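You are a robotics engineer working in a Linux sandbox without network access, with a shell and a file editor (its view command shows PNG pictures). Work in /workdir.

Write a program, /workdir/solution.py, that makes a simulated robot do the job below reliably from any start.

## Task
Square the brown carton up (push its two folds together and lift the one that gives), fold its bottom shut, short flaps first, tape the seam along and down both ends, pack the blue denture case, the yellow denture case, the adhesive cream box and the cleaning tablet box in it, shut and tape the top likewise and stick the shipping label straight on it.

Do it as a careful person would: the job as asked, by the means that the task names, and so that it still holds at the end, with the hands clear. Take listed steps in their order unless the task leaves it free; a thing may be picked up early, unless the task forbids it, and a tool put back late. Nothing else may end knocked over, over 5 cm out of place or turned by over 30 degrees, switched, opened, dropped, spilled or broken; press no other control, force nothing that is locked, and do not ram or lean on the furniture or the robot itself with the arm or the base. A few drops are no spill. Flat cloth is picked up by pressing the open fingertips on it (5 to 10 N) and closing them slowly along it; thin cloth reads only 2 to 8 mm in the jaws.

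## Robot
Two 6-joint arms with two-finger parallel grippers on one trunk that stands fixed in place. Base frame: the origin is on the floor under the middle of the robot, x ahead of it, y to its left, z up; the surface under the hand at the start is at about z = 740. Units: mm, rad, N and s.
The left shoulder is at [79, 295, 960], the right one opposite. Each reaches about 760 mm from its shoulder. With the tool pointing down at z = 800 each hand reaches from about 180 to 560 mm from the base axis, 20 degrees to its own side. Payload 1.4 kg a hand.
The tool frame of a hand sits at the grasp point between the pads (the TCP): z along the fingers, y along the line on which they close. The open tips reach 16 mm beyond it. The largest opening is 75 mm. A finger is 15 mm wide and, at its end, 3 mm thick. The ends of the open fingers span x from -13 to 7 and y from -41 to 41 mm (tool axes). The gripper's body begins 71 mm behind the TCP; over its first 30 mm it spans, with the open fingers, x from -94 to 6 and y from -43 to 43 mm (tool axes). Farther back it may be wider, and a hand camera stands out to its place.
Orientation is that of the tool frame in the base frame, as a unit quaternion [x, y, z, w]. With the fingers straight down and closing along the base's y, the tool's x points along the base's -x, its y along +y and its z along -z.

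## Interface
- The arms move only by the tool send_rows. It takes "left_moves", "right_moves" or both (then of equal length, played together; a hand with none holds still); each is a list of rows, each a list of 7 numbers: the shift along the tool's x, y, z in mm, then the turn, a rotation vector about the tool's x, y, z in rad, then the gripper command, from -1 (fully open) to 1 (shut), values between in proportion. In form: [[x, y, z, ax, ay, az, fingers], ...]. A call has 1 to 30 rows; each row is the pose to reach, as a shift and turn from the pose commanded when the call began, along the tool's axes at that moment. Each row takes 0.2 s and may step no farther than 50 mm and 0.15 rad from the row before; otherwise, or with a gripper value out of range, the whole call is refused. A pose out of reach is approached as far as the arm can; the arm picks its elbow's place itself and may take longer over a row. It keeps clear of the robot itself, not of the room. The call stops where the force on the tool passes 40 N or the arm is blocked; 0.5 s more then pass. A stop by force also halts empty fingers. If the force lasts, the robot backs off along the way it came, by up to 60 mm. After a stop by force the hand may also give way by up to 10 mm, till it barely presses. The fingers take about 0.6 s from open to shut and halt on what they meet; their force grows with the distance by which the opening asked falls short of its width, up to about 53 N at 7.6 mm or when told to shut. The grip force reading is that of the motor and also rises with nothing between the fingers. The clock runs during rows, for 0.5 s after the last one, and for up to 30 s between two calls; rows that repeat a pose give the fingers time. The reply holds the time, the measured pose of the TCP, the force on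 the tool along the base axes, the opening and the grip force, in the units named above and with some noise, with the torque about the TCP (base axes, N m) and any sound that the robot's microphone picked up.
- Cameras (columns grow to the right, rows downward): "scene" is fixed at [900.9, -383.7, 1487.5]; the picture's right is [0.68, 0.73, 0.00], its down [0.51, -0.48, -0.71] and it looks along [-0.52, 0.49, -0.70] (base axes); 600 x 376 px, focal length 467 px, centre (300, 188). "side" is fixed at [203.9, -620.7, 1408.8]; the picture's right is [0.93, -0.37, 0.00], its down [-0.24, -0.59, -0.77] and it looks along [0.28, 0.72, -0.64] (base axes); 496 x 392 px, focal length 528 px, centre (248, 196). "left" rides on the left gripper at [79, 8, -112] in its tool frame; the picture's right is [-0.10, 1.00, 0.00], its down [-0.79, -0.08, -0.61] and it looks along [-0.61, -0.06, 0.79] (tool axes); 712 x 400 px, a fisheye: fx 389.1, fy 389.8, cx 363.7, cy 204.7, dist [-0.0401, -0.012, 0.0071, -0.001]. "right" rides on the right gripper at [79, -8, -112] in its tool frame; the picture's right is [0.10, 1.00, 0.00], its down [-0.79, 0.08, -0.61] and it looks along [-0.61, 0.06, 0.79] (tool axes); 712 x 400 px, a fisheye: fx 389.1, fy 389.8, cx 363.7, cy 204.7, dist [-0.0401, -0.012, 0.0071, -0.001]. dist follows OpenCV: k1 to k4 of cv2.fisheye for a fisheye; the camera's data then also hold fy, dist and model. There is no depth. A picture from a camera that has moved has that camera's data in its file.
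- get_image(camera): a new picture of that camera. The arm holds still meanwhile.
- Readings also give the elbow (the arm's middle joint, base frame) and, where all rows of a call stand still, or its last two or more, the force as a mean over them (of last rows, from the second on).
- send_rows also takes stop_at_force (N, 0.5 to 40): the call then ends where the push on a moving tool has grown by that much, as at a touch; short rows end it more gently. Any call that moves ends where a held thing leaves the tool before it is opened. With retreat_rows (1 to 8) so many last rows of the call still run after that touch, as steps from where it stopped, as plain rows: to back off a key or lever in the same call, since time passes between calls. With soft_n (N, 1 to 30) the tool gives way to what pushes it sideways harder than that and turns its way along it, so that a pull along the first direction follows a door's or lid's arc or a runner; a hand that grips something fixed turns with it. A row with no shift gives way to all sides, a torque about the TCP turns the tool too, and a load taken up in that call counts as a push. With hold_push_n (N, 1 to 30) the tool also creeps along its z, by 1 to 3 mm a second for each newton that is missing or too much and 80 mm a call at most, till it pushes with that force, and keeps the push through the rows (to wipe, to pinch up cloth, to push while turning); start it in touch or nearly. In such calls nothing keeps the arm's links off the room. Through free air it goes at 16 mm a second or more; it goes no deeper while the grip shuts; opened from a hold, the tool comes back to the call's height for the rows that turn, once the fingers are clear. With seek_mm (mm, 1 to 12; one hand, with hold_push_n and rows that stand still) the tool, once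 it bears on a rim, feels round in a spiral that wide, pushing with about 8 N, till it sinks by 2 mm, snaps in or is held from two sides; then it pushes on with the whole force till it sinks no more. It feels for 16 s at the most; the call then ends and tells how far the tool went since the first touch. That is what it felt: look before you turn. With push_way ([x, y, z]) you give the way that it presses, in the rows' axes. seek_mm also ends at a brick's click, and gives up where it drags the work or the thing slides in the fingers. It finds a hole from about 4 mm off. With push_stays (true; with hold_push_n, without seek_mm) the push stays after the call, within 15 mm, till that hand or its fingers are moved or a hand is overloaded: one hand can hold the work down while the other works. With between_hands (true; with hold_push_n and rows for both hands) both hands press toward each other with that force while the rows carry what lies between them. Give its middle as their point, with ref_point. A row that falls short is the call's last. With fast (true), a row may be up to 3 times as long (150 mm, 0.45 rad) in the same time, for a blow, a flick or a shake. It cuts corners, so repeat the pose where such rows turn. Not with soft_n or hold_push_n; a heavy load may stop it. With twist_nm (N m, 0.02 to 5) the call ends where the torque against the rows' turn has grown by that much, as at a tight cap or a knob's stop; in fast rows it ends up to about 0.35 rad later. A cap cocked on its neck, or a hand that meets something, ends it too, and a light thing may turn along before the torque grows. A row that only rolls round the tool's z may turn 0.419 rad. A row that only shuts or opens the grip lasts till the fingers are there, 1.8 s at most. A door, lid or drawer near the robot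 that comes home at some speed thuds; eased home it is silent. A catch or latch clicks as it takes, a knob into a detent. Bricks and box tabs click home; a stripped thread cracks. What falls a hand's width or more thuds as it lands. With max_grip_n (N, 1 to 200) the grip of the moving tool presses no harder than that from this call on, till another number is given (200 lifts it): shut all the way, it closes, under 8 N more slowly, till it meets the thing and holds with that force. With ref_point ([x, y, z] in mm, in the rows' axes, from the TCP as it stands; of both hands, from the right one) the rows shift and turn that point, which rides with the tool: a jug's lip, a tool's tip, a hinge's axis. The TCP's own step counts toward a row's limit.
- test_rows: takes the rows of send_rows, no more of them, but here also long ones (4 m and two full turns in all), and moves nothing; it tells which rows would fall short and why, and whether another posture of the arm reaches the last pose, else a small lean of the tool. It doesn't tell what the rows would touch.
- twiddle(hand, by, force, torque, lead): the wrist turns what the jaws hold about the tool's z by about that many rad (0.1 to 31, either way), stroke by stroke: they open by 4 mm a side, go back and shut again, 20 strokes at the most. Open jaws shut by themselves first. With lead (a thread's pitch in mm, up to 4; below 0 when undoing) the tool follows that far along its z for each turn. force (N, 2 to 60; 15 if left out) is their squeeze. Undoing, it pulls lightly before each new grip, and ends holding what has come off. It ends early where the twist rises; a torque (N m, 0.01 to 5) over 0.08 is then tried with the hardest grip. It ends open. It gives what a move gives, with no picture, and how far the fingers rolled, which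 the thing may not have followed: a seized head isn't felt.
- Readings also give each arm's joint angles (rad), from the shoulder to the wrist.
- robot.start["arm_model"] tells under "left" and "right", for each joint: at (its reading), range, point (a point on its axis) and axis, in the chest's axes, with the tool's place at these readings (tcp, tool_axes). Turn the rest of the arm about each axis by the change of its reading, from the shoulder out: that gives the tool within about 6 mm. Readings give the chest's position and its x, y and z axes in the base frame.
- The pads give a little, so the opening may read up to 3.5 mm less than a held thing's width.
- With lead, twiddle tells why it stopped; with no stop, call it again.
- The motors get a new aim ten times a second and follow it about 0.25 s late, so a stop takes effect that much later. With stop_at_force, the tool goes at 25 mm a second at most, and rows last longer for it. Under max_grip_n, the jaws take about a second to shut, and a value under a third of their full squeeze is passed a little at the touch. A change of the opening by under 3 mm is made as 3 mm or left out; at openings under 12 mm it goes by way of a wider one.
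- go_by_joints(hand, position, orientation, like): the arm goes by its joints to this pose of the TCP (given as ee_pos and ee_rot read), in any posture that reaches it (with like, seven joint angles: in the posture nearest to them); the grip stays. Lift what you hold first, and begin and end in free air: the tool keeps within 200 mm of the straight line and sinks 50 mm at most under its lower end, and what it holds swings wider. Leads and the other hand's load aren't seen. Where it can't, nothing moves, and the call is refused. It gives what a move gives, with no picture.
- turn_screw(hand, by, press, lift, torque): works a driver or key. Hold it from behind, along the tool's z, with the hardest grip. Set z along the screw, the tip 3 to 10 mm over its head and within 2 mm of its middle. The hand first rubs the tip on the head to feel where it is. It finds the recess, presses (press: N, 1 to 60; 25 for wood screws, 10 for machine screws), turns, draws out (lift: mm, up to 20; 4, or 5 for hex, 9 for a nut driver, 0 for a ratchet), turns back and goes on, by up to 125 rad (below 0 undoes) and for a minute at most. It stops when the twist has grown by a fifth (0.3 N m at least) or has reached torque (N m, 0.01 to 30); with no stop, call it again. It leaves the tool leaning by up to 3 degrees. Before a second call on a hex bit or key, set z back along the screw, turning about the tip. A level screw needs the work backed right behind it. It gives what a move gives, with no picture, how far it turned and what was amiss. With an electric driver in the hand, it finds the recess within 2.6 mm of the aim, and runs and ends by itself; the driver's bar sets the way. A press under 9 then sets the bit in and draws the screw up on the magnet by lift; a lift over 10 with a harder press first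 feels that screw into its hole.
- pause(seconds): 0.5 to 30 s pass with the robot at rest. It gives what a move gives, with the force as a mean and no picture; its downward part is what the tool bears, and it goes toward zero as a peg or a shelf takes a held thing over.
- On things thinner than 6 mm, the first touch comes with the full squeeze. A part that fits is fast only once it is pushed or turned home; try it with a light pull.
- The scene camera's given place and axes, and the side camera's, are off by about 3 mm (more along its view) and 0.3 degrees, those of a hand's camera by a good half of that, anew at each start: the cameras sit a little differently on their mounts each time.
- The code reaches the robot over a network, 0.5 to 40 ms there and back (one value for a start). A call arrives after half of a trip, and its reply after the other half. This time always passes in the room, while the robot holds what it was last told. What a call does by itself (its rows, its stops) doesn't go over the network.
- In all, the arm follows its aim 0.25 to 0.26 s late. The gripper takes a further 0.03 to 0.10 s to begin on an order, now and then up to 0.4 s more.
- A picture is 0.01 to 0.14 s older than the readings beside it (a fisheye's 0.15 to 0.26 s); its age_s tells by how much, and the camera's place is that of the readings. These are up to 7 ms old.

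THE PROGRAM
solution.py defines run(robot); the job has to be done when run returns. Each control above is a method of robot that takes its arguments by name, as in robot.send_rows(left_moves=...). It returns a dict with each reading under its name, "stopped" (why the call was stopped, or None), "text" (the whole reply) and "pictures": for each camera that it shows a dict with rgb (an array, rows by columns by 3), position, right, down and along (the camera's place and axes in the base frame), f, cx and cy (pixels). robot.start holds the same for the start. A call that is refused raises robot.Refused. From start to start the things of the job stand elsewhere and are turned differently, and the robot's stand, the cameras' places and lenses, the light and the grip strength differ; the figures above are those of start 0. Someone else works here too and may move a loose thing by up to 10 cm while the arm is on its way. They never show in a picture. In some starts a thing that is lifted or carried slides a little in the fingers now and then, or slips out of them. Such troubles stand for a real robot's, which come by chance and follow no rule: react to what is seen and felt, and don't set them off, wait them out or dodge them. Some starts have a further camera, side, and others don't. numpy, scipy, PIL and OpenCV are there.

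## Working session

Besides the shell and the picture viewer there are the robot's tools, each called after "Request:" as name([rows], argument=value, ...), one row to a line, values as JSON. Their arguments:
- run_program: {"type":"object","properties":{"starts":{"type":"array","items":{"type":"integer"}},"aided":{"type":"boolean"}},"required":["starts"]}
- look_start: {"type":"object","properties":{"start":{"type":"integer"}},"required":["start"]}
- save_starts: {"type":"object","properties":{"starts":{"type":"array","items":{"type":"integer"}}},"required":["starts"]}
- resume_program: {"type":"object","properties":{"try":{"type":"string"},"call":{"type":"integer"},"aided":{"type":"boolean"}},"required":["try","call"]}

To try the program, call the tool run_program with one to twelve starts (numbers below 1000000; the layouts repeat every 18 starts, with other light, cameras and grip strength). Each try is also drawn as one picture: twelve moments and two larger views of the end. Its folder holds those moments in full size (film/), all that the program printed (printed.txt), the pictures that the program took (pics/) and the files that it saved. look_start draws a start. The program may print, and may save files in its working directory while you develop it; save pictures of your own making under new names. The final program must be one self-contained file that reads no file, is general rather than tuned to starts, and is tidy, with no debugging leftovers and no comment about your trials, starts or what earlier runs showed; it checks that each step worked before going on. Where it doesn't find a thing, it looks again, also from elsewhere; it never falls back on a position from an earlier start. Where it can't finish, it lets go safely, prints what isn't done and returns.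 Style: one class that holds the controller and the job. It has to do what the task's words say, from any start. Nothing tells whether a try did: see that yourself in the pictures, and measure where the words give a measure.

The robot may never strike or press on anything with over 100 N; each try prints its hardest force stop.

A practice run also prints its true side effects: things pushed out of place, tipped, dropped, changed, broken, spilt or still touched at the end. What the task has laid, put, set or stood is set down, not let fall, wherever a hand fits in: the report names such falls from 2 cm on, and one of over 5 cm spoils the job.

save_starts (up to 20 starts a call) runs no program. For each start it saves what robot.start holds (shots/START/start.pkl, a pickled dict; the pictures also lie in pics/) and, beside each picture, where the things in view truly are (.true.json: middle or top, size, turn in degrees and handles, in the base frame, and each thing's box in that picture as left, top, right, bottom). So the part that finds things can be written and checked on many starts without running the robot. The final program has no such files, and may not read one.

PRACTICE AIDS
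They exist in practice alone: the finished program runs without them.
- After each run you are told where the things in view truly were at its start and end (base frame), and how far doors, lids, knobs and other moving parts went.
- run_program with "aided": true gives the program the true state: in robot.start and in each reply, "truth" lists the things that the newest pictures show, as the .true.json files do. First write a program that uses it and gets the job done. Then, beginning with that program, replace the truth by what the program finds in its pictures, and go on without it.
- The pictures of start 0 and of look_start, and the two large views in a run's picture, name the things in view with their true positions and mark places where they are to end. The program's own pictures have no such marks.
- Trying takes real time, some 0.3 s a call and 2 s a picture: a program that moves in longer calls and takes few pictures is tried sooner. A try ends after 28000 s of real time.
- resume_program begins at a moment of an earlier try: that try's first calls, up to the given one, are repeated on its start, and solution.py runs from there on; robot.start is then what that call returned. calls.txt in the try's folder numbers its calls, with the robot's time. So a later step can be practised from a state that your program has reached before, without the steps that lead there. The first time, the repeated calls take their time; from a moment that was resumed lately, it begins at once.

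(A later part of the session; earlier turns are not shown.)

```bash
cd /workdir && cat f/30_look.py f/dev0.py f/dev1.py m.sh x1.py lib.py e.sh p.sh
```

```text
    # Seeing

    def lens(self, hand, q, error):
        return within(true_pose(hand, q, error), (self.mount[hand][0] + error[11:14], spin(error[14:]) @ self.mount[hand][1]))

    def view(self, camera):
        """The camera's latest picture at its true pose, with the arms marked as hiding what is behind them."""
        view = view_of(camera, self.now["pictures"][camera])
        if camera in HANDS:
            view["angles"] = solve(camera, within(view["pose"], inverse(self.mount[camera])))[0] + self.link_angles(camera) - self.angles(camera)
            view["pose"] = self.lens(camera, view["angles"], self.error[camera])
            finger = FINGER_RIM + (0, self.now[camera + "_opening"] / 2, 0)
            for rim in finger, finger * (1, -1, 1), PALM_RIM:
                cover_hull(view, self.point(camera, rim))
        else:
            view["pose"] = shifted(view["pose"], self.offset[camera])
        for hand in HANDS:
            centres, radii, _ = self.spheres(hand, self.pose(hand), self.now[hand + "_opening"])
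            own = 2 * len(FINGER) + len(PALM)
            shown = slice(own, own + len(self.carried[hand])) if hand == camera else slice(None)
            cover_spheres(view, centres[0, shown], radii[shown] + 7)
        self.keep(view)  #DEV
        return view

    def look(self, *cameras):
        self.call("pause", seconds=0.5)
        views = []
        for camera in cameras or (*HANDS, *self.offset):
            self.call("get_image", camera=camera)
            views.append(self.view(camera))
        return views

    def balance(self, views):
        """Finds each camera's grey from how it shows the flat carton."""
        points = within(self.bench, (vec(*np.mgrid[-170:130:8, -220:220:8], 10).reshape(-1, 3), EYE))[0]
        for camera in {view["camera"] for view in views}:
            rgb = np.vstack([colour(view, to_pixels(view, points)) for view in views if view["camera"] == camera] + [np.tile(70 * CARD, (9, 1))])
            red, green, blue = rgb.T
            self.grey[camera] = np.median(rgb[(red > blue + 30) & (red > 1.25 * blue) & (red < 2.1 * blue) & (red < 1.35 * green)], 0) / CARD

    def sight(self, view, points, hiding):
        """The colours at those points, and whether they are in plain view."""
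        pixels, rays, grey = to_pixels(view, points), points - view["pose"][0], self.grey[view["camera"]]
        plain = np.all([sample(view["clear"], pixels) > 0.99] + [entry(view["pose"][0], rays, box)[0] > 1 for box in hiding], 0)
        return np.minimum(colour(view, pixels) / grey, 250 / grey.max()), plain

    def find(self, name, model, views):
        """The place and turn at which the thing's colour best fills its outline and no more, as seen from above."""
        boxes, room = model(0, 0, np.arange(0, 360, 10)), self.room(name)
        top = max(np.max(box[0][..., 2] + apply(abs(box[1]), box[2])[..., 2]) for box in boxes)
        grid = within(self.bench, (vec(*np.mgrid[-270:401:5, -470:471:5], top - TABLE - 3), EYE))[0]
        votes, count = -0.3, 0.6
        for view in views:
            rgb, plain = self.sight(view, grid.reshape(-1, 3), room)
            votes, count = votes + plain * likeness(rgb, name), count + plain
        chart, near = np.float32(votes / count).reshape(grid.shape[:2]), vec(*np.mgrid[-210:211:5, -210:211:5], 0)
        outlines = np.float32(faces(1e5 * EZ, near.reshape(-1, 3) - 1e5 * EZ, boxes) > 0).reshape(-1, *near.shape[:2])
        rings = [cv2.dilate(outline, None, iterations=3) - outline for outline in outlines]
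        filled = np.array([cv2.filter2D(chart, -1, outline / outline.sum() - 0.6 * ring / ring.sum()) for outline, ring in zip(outlines, rings)])
        k, i, j = np.argwhere(filled == filled[:, 20:-20, 20:-20].max())[0]
        return *grid[i, j, :2], wrap(10 * k + heading(self.bench[1][:, 0]))

    def fit(self, name, model, guess, spans, views, hiding=None, shading=0):
        """The model's parameters at which its boxes best cover the thing's colour, and its faces even shades; and how well they do."""
        guess, spans, chance = vec(*guess), vec(*spans), np.random.default_rng(0)
        best, hiding = guess, self.room(name) if hiding is None else hiding

        def samples(reach, count=2400):
            boxes = model(*(best + reach * spans * chance.uniform(-1, 1, (count // len(model(*best)), len(best)))).T)
            shares = chance.uniform(-2, 2, (len(boxes), count // len(boxes), 3)).clip(-1, 1)
            points = np.vstack([box[0] + apply(box[1], share * box[2]) for box, share in zip(boxes, shares)])
            points += chance.normal(0, 4, points.shape)
            for view in views:
                rgb, plain = self.sight(view, points, hiding)
                if plain.sum() > 9:
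                    eye, worth = view["pose"][0], 1 if view["camera"] in HANDS else 0.5
                    yield eye, points[plain] - eye, worth * likeness(rgb[plain], name), np.log(rgb[plain].sum(1) + 0.3)

        def score(tried, eye, rays, like, shade):
            face = np.broadcast_to(faces(eye, rays, tried), (9, len(rays)))
            total = (face > 0) @ like
            if shading:
                bins, weight = (face + 40 * np.arange(9)[:, None]).ravel(), np.tile(like.clip(0), 9)
                total += shading * (np.bincount(bins, weight * np.tile(shade, 9), 360) ** 2 / (np.bincount(bins, weight, 360) + 1e-6)).reshape(9, -1).sum(1)
            return total

        for reach in 1, 1, 0.5, 0.25, 0.12, 0.06:
            seen = list(samples(reach))
            for step in reach * np.diag(spans)[spans > 0]:
                tried = best + np.linspace(-1, 1, 9)[:, None] * step
                boxes = model(*tried.T)
                best = tried[np.argmax(sum(score(boxes, *one) for one in seen) - 8 * size((tried - guess) / (spans + 1e-9)) ** 2)]
        seen = [(faces(eye, rays, model(*best)) > 0, like) for eye, rays, like, _ in samples(0)]
        inside, outside = (sum(like[hit == side].sum() for hit, like in seen) / (30 + sum(abs(like[hit == side]).sum() for hit, like in seen)) for side in (1, 0))
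        return best, (inside - outside) / 2

    def find_bench(self, views, near, span):
        """Finds the bench by its edges, and with it what stands round it."""
        def score(x, y, yaw):
            total = 0
            for view, (rim, across) in itertools.product(views, BENCH_RIMS):
                pixels = [to_pixels(view, within(level(x, y, yaw), (rim + side * apart * across, EYE))[0]) for side in (-1, 1)]
                step = np.subtract(*(np.log(colour(view, side) + 10) for side in pixels))
                plain = least(*(sample(view["clear"], side) for side in pixels))
                total = total + size(times(plain, np.clip(5 * step - 4 * step.mean(-1, keepdims=True), -0.3, 0.3)).mean(-2))
            return total

        for apart, reach in (20, span), (7, (20, 20, 4)):
            near = search(score, *zip(np.subtract(near, reach), np.add(near, reach)))[0]
        self.bench = level(*near)
        self.things.update({name: within(self.bench, box) for name, box in FURNITURE.items()})
        self.balance(views)
        return near

    def watch(self, hand, target, *avoid, far=400):
        """Brings a free hand to its own side, clear of those spheres, with its camera on the target."""
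        room, others = self.room(), [self.standing(OTHER[hand]), *map(all_of, avoid)]

        def score(away, *lean):
            pose = aimed(target, away, leaning(*lean))
            off = size(within(pose, (LENS, EYE))[0] - target - far * vec(-0.35, 0.5 * SIDE[hand], 0.8))
            return (least(self.gaps(self.spheres(hand, pose, 75), room, others), 45) - off / 8 - abs(lean[2]) / 10)[:, 0]

        (away, *lean), best = search(score, (far - 60, far + 200), (-30, 70), (-60, 60), (-120, 120), crowd=48)
        say("watch", hand, vec(away, *lean), best) if best < 15 else 0  #DEV
        self.travel(hand, aimed(target, away, leaning(*lean)), 75)

    def survey(self, hand):
        """Pictures of the table from postures that differ as much as they can."""
        u, v, far, *lean = np.random.default_rng(0).uniform((-40, -200, 270, -50, -70, -180), (160, 240, 420, 80, 70, 180), (5000, 6)).T
        poses = aimed(within(self.bench, (vec(u, v, 0), EYE))[0], far, leaning(*lean), 28)
        free = np.flatnonzero(self.gaps(self.spheres(hand, poses), self.room(), [self.standing(OTHER[hand])]) > 35)
        q, chosen, views = motor_angles(hand, poses, self.error[hand])[0], [free[0]], []
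        while len(chosen) < 14:
            chosen.append(free[size((q[free, None] - q[chosen]) * (2, 2, 2, 1.5, 1.5, 1)).min(1).argmax()])
        while chosen:
            nearest = chosen.pop(abs(q[chosen] - self.angles(hand)).max(1).argmin())
            self.travel(hand, row(poses, nearest), 0)
            views += self.look(hand)
        return views

    def calibrate(self, views):
        """Finds the arms' errors, and the wrist's play in each view, at which the rays to the same spots meet best."""
        pairs, q = matches(views), np.reshape([view["angles"] for view in views], (2, -1, 6))

        def lenses(shares):
            poses = []
            for hand, angles, share in zip(HANDS, q.copy(), shares.reshape(2, -1)):
                self.error[hand] = arm_error(hand, self.home[hand], share[:len(USUAL_ERROR)])
                angles[:, 3:] += 0.12 * share[len(USUAL_ERROR):].reshape(-1, 3)
                poses.append(self.lens(hand, angles, self.error[hand]))
            return joined(*poses)

        steps = np.eye(2 * len(USUAL_ERROR) + 3 * len(views))
        shares = np.zeros(len(steps))
        for blur in 25, 12, 6, 3, 1.5, 0.8, 0.8:
            miss, likely = crossing(*lenses(shares), pairs)
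            weight = likely / (blur + miss ** 2 / blur)
            slopes = np.array([crossing(*lenses(shares + step / 1000), pairs)[0] - miss for step in steps]) * 1000 * weight
            shares -= np.linalg.solve(slopes @ slopes.T + steps, slopes @ (miss * weight) + shares)
        for view, *pose in zip(views, *lenses(shares)):
            view["pose"] = pose
        say("pairs", len(pairs), (likely & (abs(miss) < 1.5)).sum(), "%.2f" % np.median(abs(miss[likely & (abs(miss) < 3)])))  #DEV


import pickle
np.set_printoptions(precision=1, suppress=True, linewidth=200)
DBG = open("dbg.txt", "w")
TRUTH, LOG, STATES = {}, [], open("states.pkl", "wb")


def say(*a):
    print(*[round(float(k), 1) if isinstance(k, (float, np.floating)) else k for k in a], file=DBG, flush=True)

    def noted(self, name, arguments):
        self.calls = getattr(self, "calls", 0) + 1
        pickle.dump((self.calls, pickle.dumps({"was": {k: v for k, v in self.now.items() if k not in ("pictures", "text")}, **{k: v for k, v in vars(self).items() if k not in ("robot", "now", "views", "was") and not callable(v)}})), STATES)
        STATES.flush()
        for t in self.now.get("truth") or []:
            TRUTH[t["name"].replace("brown carton ", "")] = t
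        extra = [l for l in self.now["text"].split("\n") if l and not l.startswith(("time", "left_", "right_", "chest", "left joints", "right joints", "stops so far", "hardest press"))]
        if extra == ["heard: rip"]:
            print("rip%d" % self.calls, end=" ", file=DBG, flush=True)
        elif extra and name != "get_image":
            say("TEXT", self.calls, *extra)

    def show(self, tag="", hands="", ref=None):
        T = {t["name"].replace("brown carton ", ""): t for t in self.now.get("truth") or []}
        out = [self.calls, tag] + ["".join(w[0] for w in n.split()).replace("f", "F", n.startswith("front")) + "=%d" % t["now"] for n, t in sorted(T.items())
                                   if "now" in t and "door" not in n and "back wall" != n != "right wall" and abs(t["now"]) > 1.5]
        if "inside" in T:
            out += [T["inside"]["top"], "%d" % T["inside"]["yaw"]]
        elif ref is not None:
            out += [((vec(*T[n]["centre"]) - ref[0]) @ ref[1]).round() for n in ("back wall", "brown carton") if n in T][:1]
        if "brown carton" in T:
            out += ["t%d" % T["brown carton"]["tilt"]]
        for h in HANDS:
            if h[0] in hands:
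                p, R = self.pose(h)
                spot = self.push[h][1]
                G = EYE if ref is None else ref[1]
                out += ["|" + h[0], ((self.point(h, spot) - (0 if ref is None else ref[0])) @ G).round() + 0, "e", ((self.point(h, spot) - within(self.goal[h], (spot, EYE))[0]) @ G).round() + 0,
                        round(size(spun(R @ self.goal[h][1].T))), "F", (self.felt(h, spot) @ G).round() + 0]
        say(*out)

    def peek(self, *cameras):
        for camera in cameras or ("side", "scene"):
            if camera in self.robot.start["pictures"] or camera != "side" or True:
                try:
                    self.call("get_image", camera=camera)
                except self.robot.Refused:
                    pass

    def true_carton(self, z=860):
        for n in ("inside", "brown carton", "left wall", "right wall"):
            TRUTH.pop(n, None)
        self.peek()
        T = TRUTH
        if "inside" in T:
            c, X = vec(*T["inside"]["top"]), turn(EZ, T["inside"]["yaw"]) @ EX
            c = c + X * 70 * sin(90 - T.get("left wall", T.get("right wall", {"now": 90}))["now"])
        else:
            l, r = vec(*T["left wall"]["centre"]), vec(*T["right wall"]["centre"])
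            c, X = (l + r) / 2, unit(l - r)
        c[2] = z
        return c, turn(EZ, heading(X if X[1] + X[0] > 0 else -X))

    def start5(self):
        self.error = {"left": vec(-0.3, 0.4, -0.2, 3.7, -0.5, 0.9, 13.2, 1.1, -4.3, -0.8, 1, -0.1, -0.6, 0.5, -0.1, -0.1, 0.0),
                      "right": vec(-0.1, 1.1, -0.7, 2.6, -0.6, 0.9, 10.2, -2.0, -3.5, -1.2, 1, -2.7, -1.0, 0, 0, 0, 0)}
        for n, c, s, yaw in (("blue", (568, 219, 758), (78, 58, 36), -82), ("yellow", (569, 84, 758), (78, 58, 36), 11), ("cream", (366, -171, 752), (105, 30, 24), 144),
                             ("tablets", (573, -31, 757), (70, 45, 34), -102), ("feeder", (543, -159, 778), (120, 144, 76), -86), ("gun", (418, 395, 769), (307, 125, 58), 9)):
            self.things[n] = vec(*c), turn(EZ, yaw), vec(*s) / 2
        self.things["wall"] = within((vec(395, 111, 740), turn(EZ, 4)), (vec(0, 885, 400), EYE, vec(2000, 500, 1000)))
        self.things["leaflet"] = within((vec(395, 111, 740), turn(EZ, 4)), (vec(380, 0, 130), EYE, vec(100, 400, 135)))
        for h in HANDS:
            self.resume(h)

    def restore(self):
        vars(self).update(pickle.loads(SAVED))

    def true_box(self):
        """Full pose from the truth: z toward the bottom flaps."""
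        TRUTH.clear()
        self.peek()
        model = {"brown carton": vec(0, 71.5, 0), "back wall": vec(0, -71.5, 0), "left wall": vec(97, 0, 0), "right wall": vec(-97, 0, 0)}
        for name, facing in (("left", 0), ("front", 90), ("right", 180), ("back", 270)):
            for end, z in (("bottom", 1), ("top", -1)):
                n = "%s %s flap" % (name, end)
                if n in TRUTH:
                    model[n] = flap((np.zeros(3), EYE), facing, TRUTH[n]["now"])[0] * (1.02, 1.02, z)
        A, B = (np.array(v, float) for v in zip(*[(p, TRUTH[n]["centre"]) for n, p in model.items() if n in TRUTH]))
        R = Rotation.align_vectors(B - B.mean(0), A - A.mean(0))[0].as_matrix()
        return B.mean(0) - R @ A.mean(0), R

    def lab(self, tag, ref):
        self.peek("side", "right")
        t = TRUTH.get("shipping label")
        if t: say("   label", (vec(*t["centre"]) - ref[0]) @ ref[1], wrap(t["yaw"] - heading(ref[1][:, 0]), 90), {k: v for k, v in t.items() if k in ("tilt", "foot_top_z", "size")})
        self.show(tag, "r", ref)

    def keep(self, view):
        if type(self.robot).__name__ == "Fake": return
        with open("views.pkl", "ab") as f:
            pickle.dump({**{k: v for k, v in view.items() if k not in ("planes", "rgb", "clear")}, "png": cv2.imencode(".png", view["rgb"])[1], "clear": cv2.imencode(".png", view["clear"])[1],
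                         "call": getattr(self, "calls", 0), "truth": self.now.get("truth")}, f)
#!/bin/bash
# dev build: m.sh exp.py [run call]   (with run and call, b.restore() takes up the controller's state of that moment)
cd /workdir; cat f/0*.py f/dev0.py f/1*.py f/2*.py f/dev1.py f/[3-8]*.py "$1" > solution.py 2>/dev/null
[ -n "$2" ] && python3 - "$2" "$3" >> solution.py <<'PY'
import pickle, sys, glob
f = open(glob.glob('runs/%s*/states.pkl' % sys.argv[1])[0], 'rb')
while True:
    n, state = pickle.load(f)
    if n == int(sys.argv[2]):
        print("\nSAVED =", repr(state)); break
PY
python3 -m py_compile solution.py


def run(robot):
    b = Packer(robot)
    V = [b.view(c) for c in ("left", "right", "scene")]
    b.balance(V)
    x, y, yaw = b.find("carton", flat_panels, V)
    flat, _ = b.fit("carton", flat_panels, (x, y, wrap(yaw, 180)), (25, 25, 8), V)
    b.find_bench(V, flat + (24, 14, -5), (35, 40, 20))
    b.things["clutter"] = within(b.bench, (vec(100, 0, 0), EYE, vec(260, 420, 80)))
    b.watch("right", b.bench[0] - 250 * b.bench[1][:, 1])
    b.survey("left")
    b.watch("left", b.bench[0] + 220 * b.bench[1][:, 1])
    b.survey("right")
    b.watch("right", b.bench[0] - 250 * b.bench[1][:, 1])
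    b.look()
    say(b.now["time"])
"""Loads the dev build for offline tests."""
import sys, subprocess, json
import fake
import solution as S
from solution import *
S.DBG = sys.stdout
def packer(s=5):
    return Packer(fake.Fake(s))
def views(run):
    import glob, pickle
    f, out = open(glob.glob('runs/%s/views.pkl' % run)[0], 'rb'), []
    try:
        while True:
            v = pickle.load(f); v['rgb'] = cv2.imdecode(v.pop('png'), 1); v['clear'] = cv2.imdecode(v['clear'], 0)
            v['planes'] = cv2.split(sharpened(v['rgb'])); out.append(v)
            v['T'] = {t['name'].replace('brown carton ', ''): t for t in v.pop('truth') or []}
    except EOFError:
        return out
def draw(v, boxes=(), scale=1):
    im = cv2.resize((v['rgb'] * (0.55 + 0.45 * v['clear'][..., None]) + (1 - v['clear'][..., None]) * vec(0, 0, 50)).astype(np.uint8), None, fx=scale, fy=scale, interpolation=cv2.INTER_CUBIC)
    for box in boxes:
        C = within(box[:2], (CORNERS * box[2], EYE))[0]
        for i in range(8):
            for k in (1, 2, 4):
                if not i & k: cv2.polylines(im, [(((to_pixels(v, np.linspace(C[i], C[i | k], 9)) + .5) * scale - .5).clip(-3000, 3000) * 8).astype(np.int32)], False, (0, 255, 0), 1, cv2.LINE_AA, 3)
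    return im
def states(run):
    import glob, pickle
    f, out = open(glob.glob('runs/%s*/states.pkl' % run)[0], 'rb'), {}
    try:
        while True:
            n, s = pickle.load(f); out[n] = pickle.loads(s)
    except EOFError:
        return out
def truth(s):
    import glob
    T = {}
    for f in glob.glob('shots/%d/pics/*.true.json' % s):
        t = json.load(open(f))
        for x in (t if isinstance(t, list) else t['things']): T[x['name'].replace('brown carton ', '')] = x
    return T
def flat_of(T):
    f = T['front bottom flap']; v = vec(*f['axis']) * (1, 1, 0); v = unit(v); u = np.cross(v, EZ); c = vec(*f['pivot']) + 48 * u - 70 * v; c[2] = 740
    return c, turn(EZ, heading(u))
def layout(s):
    b = packer(); T = truth(s); flat = flat_of(T)
    for n in GOODS:
        b.things[n] = vec(*T[n]['centre']), turn(EZ, T[n]['yaw']), GOODS[n] / 2
    L = T['shipping label']; R = turn(EZ, L['yaw']); d = R[:, 1] * np.sign(R[:, 1] @ flat[1][:, 0])
    b.label = vec(*L['centre']), turn(EZ, heading(d))
    b.things['feeder'] = within(b.label, (vec(13, 0, -37), EYE, vec(72, 60, 38)))
    g = T.get('red tape gun'); b.gun = (vec(*g['centre']), turn(EZ, g['yaw'])) if g else within(flat, (vec(45, 282, 29), turn(EZ, 5)))
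    b.things['gun'] = (*b.gun, vec(153, 62, 29))
    import pickle; b.bench = pickle.load(open('bench.pkl', 'rb'))[s]
    if not g: b.gun = within(b.bench, (vec(45, 282, 29), turn(EZ, 5))); b.things['gun'] = (*b.gun, vec(153, 62, 29))
    b.things.update({n: within(b.bench, x) for n, x in FURNITURE.items()})
    b.flat = flat
    return b
def shot(s):
    import pickle
    return pickle.load(open('shots/%d/start.pkl' % s, 'rb'))
def sheet(ims, cols, path='v/a.png', scale=1):
    h, w = max(i.shape[0] for i in ims), max(i.shape[1] for i in ims); out = np.zeros((h * -(-len(ims) // cols), w * cols, 3), np.uint8)
    for k, i in enumerate(ims): out[k // cols * h:k // cols * h + i.shape[0], k % cols * w:k % cols * w + i.shape[1]] = i
    cv2.imwrite(path, cv2.resize(out[..., ::-1], None, fx=scale, fy=scale, interpolation=cv2.INTER_AREA))
def rect(view, pose, u=(-300, 700), v=(-700, 500), mm=3, z=0):
    U, V = np.meshgrid(np.arange(u[1], u[0], -mm), np.arange(v[1], v[0], -mm), indexing='ij')
    px = to_pixels(view, within(pose, (vec(U, V, z), EYE))[0]).astype(np.float32)
    return cv2.remap(view['rgb'], px[..., 0], px[..., 1], cv2.INTER_LINEAR)
#!/bin/bash
/workdir/d.sh ${1:-250} ${2:-1} | sed -E 's/ [a-zA-Z]bf=(90|89)//g; s/ lw=87//; s/ \[[0-9 ]*748\] [0-9]* t90//; s/ t90//'
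#!/bin/bash
# p.sh n cols scale : montage of the last n pictures of the latest run
d=$(ls -d /workdir/runs/*/ | sort | tail -1); python3 /workdir/mont.py /workdir/v/a.png ${2:-3} ${3:-0.9} $(ls $d/pics/*${4}.png | sort -V | tail -$1)
```

```bash
cd /workdir && cat f/50_close.py f/55_turn.py f/60_gun.py f/70_pack.py f/80_label.py
```

```text
    # Folding

    def spread_long_flaps(self, carton):
        """Bends both long flaps outward, so that they are out of the short ones' way."""
        room = self.room("carton") + [flap(carton, end, 0) for end in (0, 180)]

        def gripping(hand, slant, along, side, angle=vec(0, 0, -40, SPREAD), out=vec(105, 52, 52, 105)):
            return flap_grip(carton, 90 * SIDE[hand], angle, slant, along, out, side)

        def arm(hand, *way):
            spheres = self.spheres(hand, gripping(hand, *way), 36)
            return spheres, least(self.gaps(spheres, room), 20).min(-1) - np.abs(vec(*way)).sum((-1, -2)) / 40

        ways = self.plan_pair(arm, (-50, 50), (-50, 50), (-1, 1))

        def hands(angle, out=52):
            return {hand: gripping(hand, *way, angle, out) for hand, way in ways.items()}

        self.things["carton"] = body(carton, 118)
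        self.travel_both(hands(0, 105), 45)
        self.settle(*HANDS, rounds=1)
        self.move(8, **hands(0))
        self.opening.update(left=0, right=0)
        self.move(**hands(np.zeros(4)))
        self.move(**hands(-42))
        self.show("spread", "lr", carton)  #DEV
        self.relax(*HANDS)
        self.move(**hands(SPREAD))
        self.opening.update(left=30, right=30)
        self.move(**hands(np.full(3, SPREAD)))
        self.move(**hands(SPREAD, 110))
        self.show("spread")  #DEV

    def fold_short_flaps(self, carton, spread):
        """A hand to each flap, so that their pushes cancel. They go well past level, as the card springs back."""
        room, folding = self.room("carton") + [flap(carton, side, spread) for side in (90, -90)], np.linspace(-20, 121, 13)
        facing = {"left": 0, "right": 180}

        def pushing(hand, x, y, roll, dx, dy):
            share = np.linspace(0, 1, 13)
            return tool_at(on_flap(carton, facing[hand], folding, 0, 53 - 6 * share), leaning(x + share * dx, y + share * dy, roll))

        def arm(hand, *way):
            spheres = self.spheres(hand, pushing(hand, *way))
            gaps = least(self.gaps(spheres, room), self.slant_gaps(spheres, *(flap(carton, end, folding.clip(-5)) for end in (0, 180))), 18)
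            return spheres, gaps.min(-1) - (np.hypot(*way[:2]) / 5 + np.hypot(*way[3:]) / 30)[:, 0]

        paths = {hand: pushing(hand, *way) for hand, way in self.plan_pair(arm, (-40, 60), (-60, 60), (-180, 180), (-30, 30), (-30, 30)).items()}
        self.things["carton"] = body(carton, 118)
        self.travel_both({hand: shifted(row(path, 0), 12 * SIDE[hand] * carton[1][:, 0]) for hand, path in paths.items()}, 0)
        self.settle(*HANDS, rounds=1)
        for k, angle in enumerate(folding):
            for hand in HANDS:
                self.press(hand, -np.clip(angle / 3, 0, 4.5) * flap(carton, facing[hand], angle)[1][:, 0])
            if not self.follow(20, **{hand: row(path, k) for hand, path in paths.items()}):
                break
        self.call("pause", seconds=8)
        self.show("short %d" % folding[k], "lr", carton)  #DEV
        self.relax(*HANDS)
        self.move(20, **{hand: row(path, slice(k, None, -1)) for hand, path in paths.items()})
        self.show("shorts free")  #DEV

    def fold_long_flaps(self, carton, target, spread):
        """The right hand sets the carton to the target by its right flap and rolls that over the short flaps, which the left keeps down.
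        Then the left hand folds the other flap."""
        room, rolled, folding = self.room("carton"), np.linspace(spread, 60, 4), np.linspace(spread - 20, 97, 12)
        yielding = np.interp(folding, (-5, 15, 35), (60, 52, 43))

        def spanning(sideways, lean, across):
            return within(target, tool_at(vec(0, across, np.full(4, 42)), turn(EX, sideways) @ turn(EY, lean) @ frame(-EZ, EX)))

        def pushing(along, x, y, roll, dx, dy):
            share = np.linspace(0, 1, 12)
            return tool_at(on_flap(target, 90, folding, along, 54), leaning(x + share * dx, y + share * dy, roll))

        def first(slant, where, *span):
            free = joined(flap_grip(carton, -90, spread, slant, where, vec(100, 52)), flap_grip(target, -90, 44, slant, where, vec(52, 115)))
            right, left = self.spheres("right", flap_grip(target, -90, rolled, slant, where), 4), self.spheres("left", spanning(*span), 75)
            return least(self.gaps(self.spheres("right", free, 45), room).min(-1), self.gaps(right, room, [left]).min(-1), 20,
                         box_gap(right, body(target)).min((-1, -2)) + 12, self.gaps(left, room).min(-1),
                         self.gaps(left, [flap(target, 90, spread), flap(target, -90, rolled)]).min(-1) + 5) \
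                - (abs(where / 20) + abs(span[1] / 3) + abs(span[2] / 20))[:, 0]

        def second(*way):
            left, right = self.spheres("left", pushing(*way)), self.spheres("right", rolling(yielding), 4)
            gaps = least(self.gaps(left, room, [right]), self.slant_gaps(left, flap(target, 90, folding.clip(spread - 5))), 18)
            return gaps.min(-1) - (abs(way[0]) / 10 + np.hypot(*way[1:3]) / 6 + np.hypot(*way[4:]) / 30)[:, 0]

        def rolling(angle, out=52, place=target):
            return flap_grip(place, -90, angle, slant, where, out)

        (slant, where, *span), best = search(first, (20, 75), (-75, -20), (-45, 10), (-4, 4), (0, 40))
        say("long", vec(slant, where, *span), best)  #DEV
        way, best = search(second, (-70, 0), (-40, 60), (-60, 60), (-180, 180), (-30, 30), (-30, 30))
        say("second", way, best)  #DEV
        holding, path = row(spanning(*span), 0), pushing(*way)
        self.things["carton"] = body(carton, 118)
        self.park("left")
        self.travel("right", rolling(spread, 100, carton), 45)
        self.follow(20, right=rolling(spread, 52, carton))
        self.jaws("right", 0)
        self.show("gripped", "r", carton)  #DEV
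        self.move(10, right=joined(shifted(self.goal["right"], 3 * EZ), shifted(rolling(spread), 3 * EZ), rolling(spread)))
        self.settle("right")
        self.show("set", "r", target)  #DEV
        self.things["carton"] = body(target, 80)
        self.travel("left", withdrawn(holding, 125), 75, self.room() + [flap(target, side, spread) for side in (90, -90)])
        self.follow(25, left=withdrawn(holding, 25))
        self.follow(10, left=holding)
        self.settle("left", rounds=1)
        self.show("shorts", "l", target)  #DEV
        self.follow(16, left=holding, right=rolling(rolled[1:]))
        self.show("roll", "lr", target)  #DEV
        self.relax("left")
        self.move(left=withdrawn(holding, 125))
        self.things["carton"] = body(target, 120)
        self.travel("left", shifted(row(path, 0), 20 * target[1][:, 1]), 0, self.room() + [flap(target, 90, spread)])
        self.settle("left", rounds=1)
        self.show("outside", "lr", target)  #DEV
        for k, angle in enumerate(folding):
            force = np.clip((angle - spread) / 2, 0, 6) * flap(target, 90, angle)[1][:, 0]
            self.press("left", -force)
            self.press("right", force * (1, 1, 0))
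            self.move(20, left=row(path, k), right=rolling(yielding[k]))
            self.correct("left")
            self.show("push %d" % angle, "lr", target)  #DEV
        self.relax("right")
        self.jaws("right", 25)
        self.move(right=rolling(vec(40, 25), 115))
        self.show("both", "lr", target)  #DEV
        self.relax("left")
        self.move(left=joined(row(path, [10, 8, 6]), shifted(row(path, 6), 70 * EZ)))
        self.show("creased", "", target)  #DEV

    def hold_shut(self, carton):
        """The right hand comes down on the rims of both long flaps."""
        self.park("left")
        self.travel("right", across_seam(carton, 30, 11, 100, 60), 14)
        for k in range(4):
            self.follow(12, right=row(across_seam(carton, 30, vec(-4, -32, -20, 0), vec(72, 60, 34, 0), vec(60, 56, 44, 38)), k))
            self.show("down", "r", carton)  #DEV
        self.relax("right")
        self.press("right", -11 * EZ, HEEL)
        self.settle("right")
        self.things["carton"] = body(carton)
        self.show("hold", "r", carton)  #DEV

    def turn_over(self, place):
        """Both hands pinch the long walls, set the carton straight and tumble it forward by quarter turns till it stands on its bottom."""
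        for _ in range(5):
            carton = self.true_box()
            carton = within(carton, (np.zeros(3), turn(EZ, 180 * (carton[1][1, 1] < 0))))
            yaw = heading(carton[1][:, 1]) - 90
            pitch = round(heading((turn(EZ, -yaw) @ carton[1])[::-2, 2]) / 90) % 4 * 90
            say("carton", carton[0], yaw, pitch)  #DEV
            if pitch == 180:
                return
            if abs(yaw) > 20 or size((carton[0] - place)[:2]) > 60:
                self.tumble(carton, place, pitch, pitch, (0, 10))
            else:
                self.tumble(carton, place + (30 - pitch / 3) * EX, pitch, pitch + 90, (0, -34) if pitch else (-40, -10))

    def tumble(self, carton, place, first, last, spot, skew=0):
        room, share, yaw = self.room("carton"), np.linspace(0, 1, 7), heading(carton[1][:, 1]) - 90
        pitches = first + share * (last - first)
        places = carton[0] + times(share, place - carton[0])
        places[:, 2] = TABLE + 97 * abs(sin(pitches)) + np.maximum(119 * cos(pitches), -50 * cos(pitches))
        places[1:-1, 2] += 8

        def carrying(swing):
            return places, turn(EZ, yaw + share * (swing - yaw)) @ turn(EY, pitches)

        def pinching(hand, swing, cone, aim, off=0):
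            point, axes = within(carrying(swing), (vec(spot[0], SIDE[hand] * (72 + off), spot[1]), turn(EY, aim - first - (pitches - first) / 6)))
            return tool_at(point, axes @ turn(EX, SIDE[hand] * (90 - cone)))

        def score(swing, *ways):
            arms = [self.spheres(hand, pinching(hand, swing, *way)) for hand, way in zip(HANDS, (ways[:2], ways[2:]))]
            return least(self.gaps(arms[0], room, arms[1:]), self.gaps(arms[1], room), 35).min(-1) - (ways[0] + ways[2] + 4 * abs(swing - straight))[:, 0] / 10

        straight = heading(place - 60 * EX) / 2 + skew
        (swing, *ways), best = search(score, (straight - 25, straight + 25), *[(43, 60), (85, 190)] * 2, crowd=64)
        say("tumble", vec(swing, *ways), best)  #DEV
        path, ways = carrying(swing), dict(zip(HANDS, (ways[:2], ways[2:])))

        def hands(k, off=1):
            return {hand: row(pinching(hand, swing, *ways[hand], off), k) for hand in HANDS}

        self.things["carton"] = within(row(path, 0), (vec(0, 0, -35), EYE, vec(97, 72, 85)))
        self.travel_both(hands(0, 30), 0)
        self.follow(15, **hands(0, 12))
        self.settle(*HANDS, rounds=1)
        self.move(4, **hands(0))
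        for k in range(7):
            for hand in HANDS:
                self.press(hand, -9 * SIDE[hand] * path[1][k, :, 1])
            self.follow(20, **hands(k))
            say("   .", self.calls, pitches[k], TRUTH.get("brown carton", {}).get("foot_top_z"), self.felt("left"), self.felt("right"))  #DEV
            if size(self.point("left") - self.point("right")) < 135:
                break
        self.relax(*HANDS)
        self.move(**hands([k] * 3))
        self.move(6, **hands(k, 30))
        self.things["carton"] = within(row(path, k), (vec(0, 0, -35), EYE, vec(97, 72, 85)))

    # The tape gun

    def take_gun(self, gun, facing):
        grip = within(gun, gun_grip(facing))
        self.things["gun"] = (*gun, vec(153, 62, 29))
        self.travel("left", withdrawn(grip, 70), 55)
        self.follow(15, left=withdrawn(grip, 25))
        self.move(6, left=grip)
        width = self.jaws("left", 0)
        say("gun width", width)  #DEV
        self.gun_hold = inverse(gun_grip(facing))
        self.carried["left"] = np.c_[within(self.gun_hold, (GUN_SPHERES[:, :3], EYE))[0], GUN_SPHERES[:, 3]]
        self.weight["left"] = GUN_WEIGHT * EZ, within(self.gun_hold, (vec(35, 0, -5), EYE))[0]
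        del self.things["gun"]
        self.follow(left=shifted(grip, 15 * EZ))

    def holding_gun(self, gun):
        return within(gun, inverse(self.gun_hold))

    def lay_gun(self, gun):
        grip = self.holding_gun(gun)
        self.follow(left=shifted(grip, 4 * EZ))
        self.weight["left"], self.carried["left"] = (np.zeros(3), TIP), np.zeros((0, 4))
        self.relax("left")
        self.move(5, left=grip)
        self.jaws("left", 55)
        self.move(left=withdrawn(grip, 70))
        self.things["gun"] = (*gun, vec(153, 62, 29))

    def taping_place(self, carton):
        """A place for the carton, at which the left hand can draw the gun over it and the right hand can hold it."""
        room, grip = self.room("carton"), gun_grip(1)
        others = [box for name, box in self.things.items() if name != "carton"]

        def placed(u, v, yaw):
            return within(self.bench, (vec(u, v, carton[0][2] - TABLE), EYE))[0], turn(EZ, yaw)

        def score(*where):
            place = placed(*where)
            gun, foot = gun_on(place, *SEAM.T[:3]), spheres_at(place, FOOTPRINT + (0, 0, TABLE - carton[0][2], 0))
            holder = self.spheres("right", across_seam(place, vec(55, 55, -15), vec(26, 92, 0), vec(0, 60, 0), 45), 36)
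            return least(self.gaps(self.spheres("left", within(gun, grip)), room).min(-1), self.gaps(holder, room).min(-1), 30,
                         box_gap(spheres_at(gun, GUN_SPHERES), TRUNK[0]).min((-1, -2)) + 12, self.on_bench(foot) + 15,
                         *(box_gap(foot, box).min((-1, -2)) - 10 for box in others)) \
                - (size(place[0][..., :2] - (410, 45)) / 15 + abs(where[2] - 35) / 5)[:, 0]

        where, best = search(score, (-40, 130), (-130, 100), (15, 70))
        say("station", where, placed(*where)[0], best)  #DEV
        return placed(*where)

    def on_bench(self, spheres):
        """How far the spheres stay behind the table's near edge."""
        return ((spheres[0] - self.bench[0]) @ self.bench[1][:, 0]).min((-1, -2)) + 140

    def tape(self, carton):
        """Draws the gun up the near end, along the seam and down the far end, and tips it there to cut."""
        spot = within(self.gun_hold, (ROLLER, EYE))[0]

        def roll(*stations, harder=1):
            self.heard = ""
            for along, up, slope, *push in SEAM[list(stations)]:
                self.press("left", carton[1] @ vec(push[0], 0, push[1]) * harder, spot)
                self.follow(12 if any(push) else 25, left=self.holding_gun(gun_on(carton, along, up, slope)))
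                self.show("tape", "l", carton)  #DEV
            return "rip" in self.heard

        self.travel("left", self.holding_gun(gun_on(carton, *SEAM[0, :3])))
        self.settle("left", rounds=1)
        roll(1, 2, 3)
        roll(4, 5, 6, 7, 8)
        self.relax("right")
        self.move(right=across_seam(carton, vec(30, 30, -15), vec(0, 100, 100), vec(25, 50, 50)))
        roll(9)
        self.move(right=across_seam(carton, -15, 14, 25))
        self.follow(12, right=across_seam(carton, -15, 14, 3))
        self.press("right", -11 * EZ, HEEL)
        self.settle("right", rounds=1)
        roll(10, 11, 12, 13, 14)
        roll(15)
        self.relax(*HANDS)
        self.move(left=self.holding_gun(gun_on(carton, 150, vec(0, 90), 55)), right=across_seam(carton, -15, vec(14, 100), vec(30, 70)))

    # Packing

    def plan_carry(self, name, laying, bounds, boxes, slant):
        """The best way to pick a box up, with the jaws slanting by that much at most, and to bring it down the path that laying gives."""
        box, room, plans = self.things[name], self.room(name), []
        half, wide = box[2], min(75, 2 * box[2][1] + 24)
        for hand, facing, flip in itertools.product(HANDS, (0, 180), (0, 180)):
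            def paths(along, lean, tilt, twist, *way):
                grip = tool_at(vec(along, 0, half[2] - 12 - abs(tilt) * half[1] / 90), turn(EY, lean) @ frame(-EZ, EY))
                taking = within((box[0], box[1] @ turn(EZ, facing + twist) @ turn(EX, tilt)), grip)
                laid = laying(flip, tilt, *way)
                return joined(withdrawn(taking, 60), taking, shifted(taking, 60 * EZ)), within(laid, grip), laid

            def score(along, lean, tilt, twist, *way):
                taking, placing, laid = paths(along, lean, tilt, twist, *way)
                corners = laid[0][..., None, :] + CORNERS * half @ back(laid[1]), np.zeros(8)
                return least(self.gaps(self.spheres(hand, taking, wide), room, table=TABLE - 8).min(-1) - 2, 12,
                             3 * self.gaps(self.spheres(hand, placing, 2 * half[1] + 8), boxes, table=TABLE - 8).min(-1) - 3,
                             *(box_gap(corners, other).min((-1, -2)) + 4 for other in boxes)) \
                    - (abs(along) / 8 + abs(lean) / 30 + abs(tilt) / 4 + abs(twist) / 6)[:, 0]

            if size((box[0] - vec(60, 300 * SIDE[hand], 0))[:2]) < 720:
                way, best = search(score, (-15, 15), (-55, 55), (-slant, slant), (-12, 12), *bounds, crowd=64, rounds=10)
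                plans.append((best, hand, *paths(*way)))
                self.last = getattr(self, "last", []) + [(round(best), hand[0], facing, flip, way.round())]  #DEV
        return max(plans, key=lambda plan: plan[0])

    def plan_packing(self, name, carton):
        (*slot, yaw, play), half, out = SLOTS[name], GOODS[name] / 2, np.linspace(0, 1, 6)

        def laying(flip, slant, tilt, pitch, slide, *entry):
            axes = turn(EZ, yaw + flip) @ spin(vec(tilt * (1 - out / 2), pitch, 0))
            low = np.maximum(apply(np.abs(axes), half)[..., 2] + 2, half[2] + (16 if slot[2] < -40 else 8))
            places = times(1 - out, vec(*slot) + times(slide, turn(EZ, yaw)[:, 0])) + times(out, vec(*entry, 135))
            return within(carton, (places + times(low, EZ), axes))

        return self.plan_carry(name, laying, [(-27, 27), (-10, 10), (-play, play), (-50, 50), (-30, 30)], self.room(name, "carton") + walls(carton), 6)

    def plan_fetching(self, name, carton):
        """A way to set a box down beside the carton, where it is easier to take."""
        half = GOODS[name] / 2

        def laying(flip, slant, x, y, yaw):
            yaw = yaw + heading(vec(x - 60, y - 300 * np.sign(y - carton[0][1]), 0))
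            return resting(vec(x, y, TABLE + vec(2, 60)), turn(EZ, yaw + flip) @ turn(EX, slant / 2), half)

        x, y = carton[0][:2]
        return self.plan_carry(name, laying, [(x - 60, x + 120), (y - 260, y + 260), (-30, 30)], [grown(box, 15) for box in self.room(name)], 20)

    def carry(self, name, plan):
        """Carries a box as planned; tells whether it stayed in the jaws."""
        _, hand, taking, placing, laid = plan
        half = GOODS[name] / 2
        self.park(OTHER[hand])
        self.travel(hand, row(taking, 0), min(75, 2 * half[1] + 24))
        self.follow(20, **{hand: withdrawn(row(taking, 1), 22)})
        self.move(5, **{hand: row(taking, 1)})
        self.settle(hand, rounds=1)
        self.show("at " + name, hand[0], self.things[name])  #DEV
        held = abs(self.jaws(hand, 0, max_grip_n=12) - 2 * half[1]) < 9
        say("width", self.now[hand + "_opening"], self.now[hand + "_grip_force"])  #DEV
        if not held:
            self.jaws(hand, 75)
            self.move(**{hand: row(taking, 0)})
            return False
        del self.things[name]
        self.carried[hand] = np.c_[within(within(inverse(row(placing, 0)), row(laid, 0)), (CORNERS * (half - 8), EYE))[0], np.full(8, 12)]
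        self.move(**{hand: row(taking, 2)})
        self.travel(hand, row(placing, -1))
        held = self.now[hand + "_opening"] > 2 * half[1] - 9
        if held:
            self.settle(hand, rounds=1)
            for k in range(len(rows(placing)[0]) - 2, -1, -1):
                self.move(9, **{hand: row(placing, k)})
                k or self.show("down", hand[0]) or say("     item", vec(*TRUTH[name]["centre"]) - row(laid, k)[0], TRUTH[name]["tilt"])  #DEV
            self.peek("scene", hand)  #DEV
            self.jaws(hand, 2 * half[1] + 8, max_grip_n=200)
            self.move(12, **{hand: placing})
        self.carried[hand] = np.zeros((0, 4))
        return held

    def pack(self):
        for name in GOODS:
            for _ in range(2):
                carton = self.true_carton(790)
                self.things["carton"] = body(carton, 118)
                self.things[name] = vec(*TRUTH[name]["centre"]), turn(EZ, TRUTH[name]["yaw"]), GOODS[name] / 2
                say(name, (self.things[name][0] - carton[0]) @ carton[1], TRUTH[name]["tilt"], wrap(TRUTH[name]["yaw"] - heading(carton[1][:, 0]), 180), "carton", carton[0], heading(carton[1][:, 0]))  #DEV
                if box_gap((self.things[name][0][None], 0), self.things["carton"]) < 0:
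                    del self.things[name]
                    break
                plan = self.plan_packing(name, carton)
                say("plan", plan[:2])  #DEV
                self.carry(name, plan)

    # The label

    def stick_label(self, label, carton):
        """The right hand peels the label off by its free end and lays it on the carton; the left rubs it down."""
        room, spot = self.room("feeder", "carton"), within(carton, (vec(0, 0, 50), EYE))

        def taking(pitch, yaw, side):
            return joined(label_grip(label, pitch, yaw, side, vec(45, 0)), label_grip(shifted(label, times(vec(25, 110), EZ)), pitch + 15, yaw, side, vec(-5, -30)))

        def laying(pitch, yaw, side):
            return label_grip(shifted(spot, times(vec(120, 70, 25, 8), EZ)), pitch, yaw, side, vec(-70, -45, -8, 0))

        def score(low, steep, *way):
            arm = self.spheres("right", taking(low, *way), 24)
            return least(self.gaps(arm, room + [body(carton)]).min(-1), self.gaps(self.spheres("right", laying(steep, *way)), room).min(-1), 20) \
                - (low / 5 + abs(steep - 35) / 5 + abs(way[0]) / 6)[:, 0]

        (low, steep, *way), best = search(score, (0, 45), (30, 50), (-50, 50), (-1, 1))
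        say("label", vec(low, steep, *way), best)  #DEV
        self.things["carton"] = body(carton)
        self.park("left")
        path = taking(low, *way)
        self.travel("right", row(path, 0), 24)
        self.settle("right")
        self.peek("right")  #DEV
        self.follow(12, right=row(path, 1))
        self.jaws("right", 0)
        self.lab("gripped", label)  #DEV
        self.move(6, right=row(path, 2))
        self.lab("peeling", label)  #DEV
        self.move(6, right=row(path, 3))
        self.lab("peeled", label)  #DEV
        path = laying(steep, *way)
        self.travel("right", row(path, 0))
        self.settle("right")
        self.lab("over", spot)  #DEV
        for k in 1, 2, 3:
            self.follow(15, right=row(path, k))
            self.lab("laying", spot)  #DEV
        still = [self.standing("right")]

        def rubbing(x, y, roll, along=vec(45, 0), up=0):
            return within(spot, tool_at(vec(along, 0, up), leaning(x, y, roll)))

        def score(*lean):
            return least(self.gaps(self.spheres("left", rubbing(*lean), 40), room, still).min(-1), 25) - abs(lean[0] / 3)[:, 0]

        lean, best = max((search(score, (-25, 25), (0, 0), (roll - 1, roll + 1), rounds=2) for roll in (0, 180)), key=lambda found: found[1])
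        say("rub", lean, best)  #DEV
        self.travel("left", rubbing(*lean, 45, 30), 40)
        for along in 45, 20, -5, -30, -50:
            if along == -5:
                self.jaws("right", 10)
                self.move(5, right=label_grip(shifted(spot, 8 * EZ), steep, *way, 50))
                self.lab("let go", spot)  #DEV
                self.move(right=withdrawn(self.goal["right"], 60))
                self.park("right")
            self.move(left=rubbing(*lean, along, 15))
            self.settle("left", rounds=1)
            self.move(5, left=rubbing(*lean, along, -1))
            self.press("left", -6 * EZ)
            self.settle("left", rounds=1)
            self.show("dab", "l", spot)  #DEV
            self.relax("left")
            self.move(left=rubbing(*lean, along, 15))
        self.park("left")
        self.lab("done", spot)  #DEV
```

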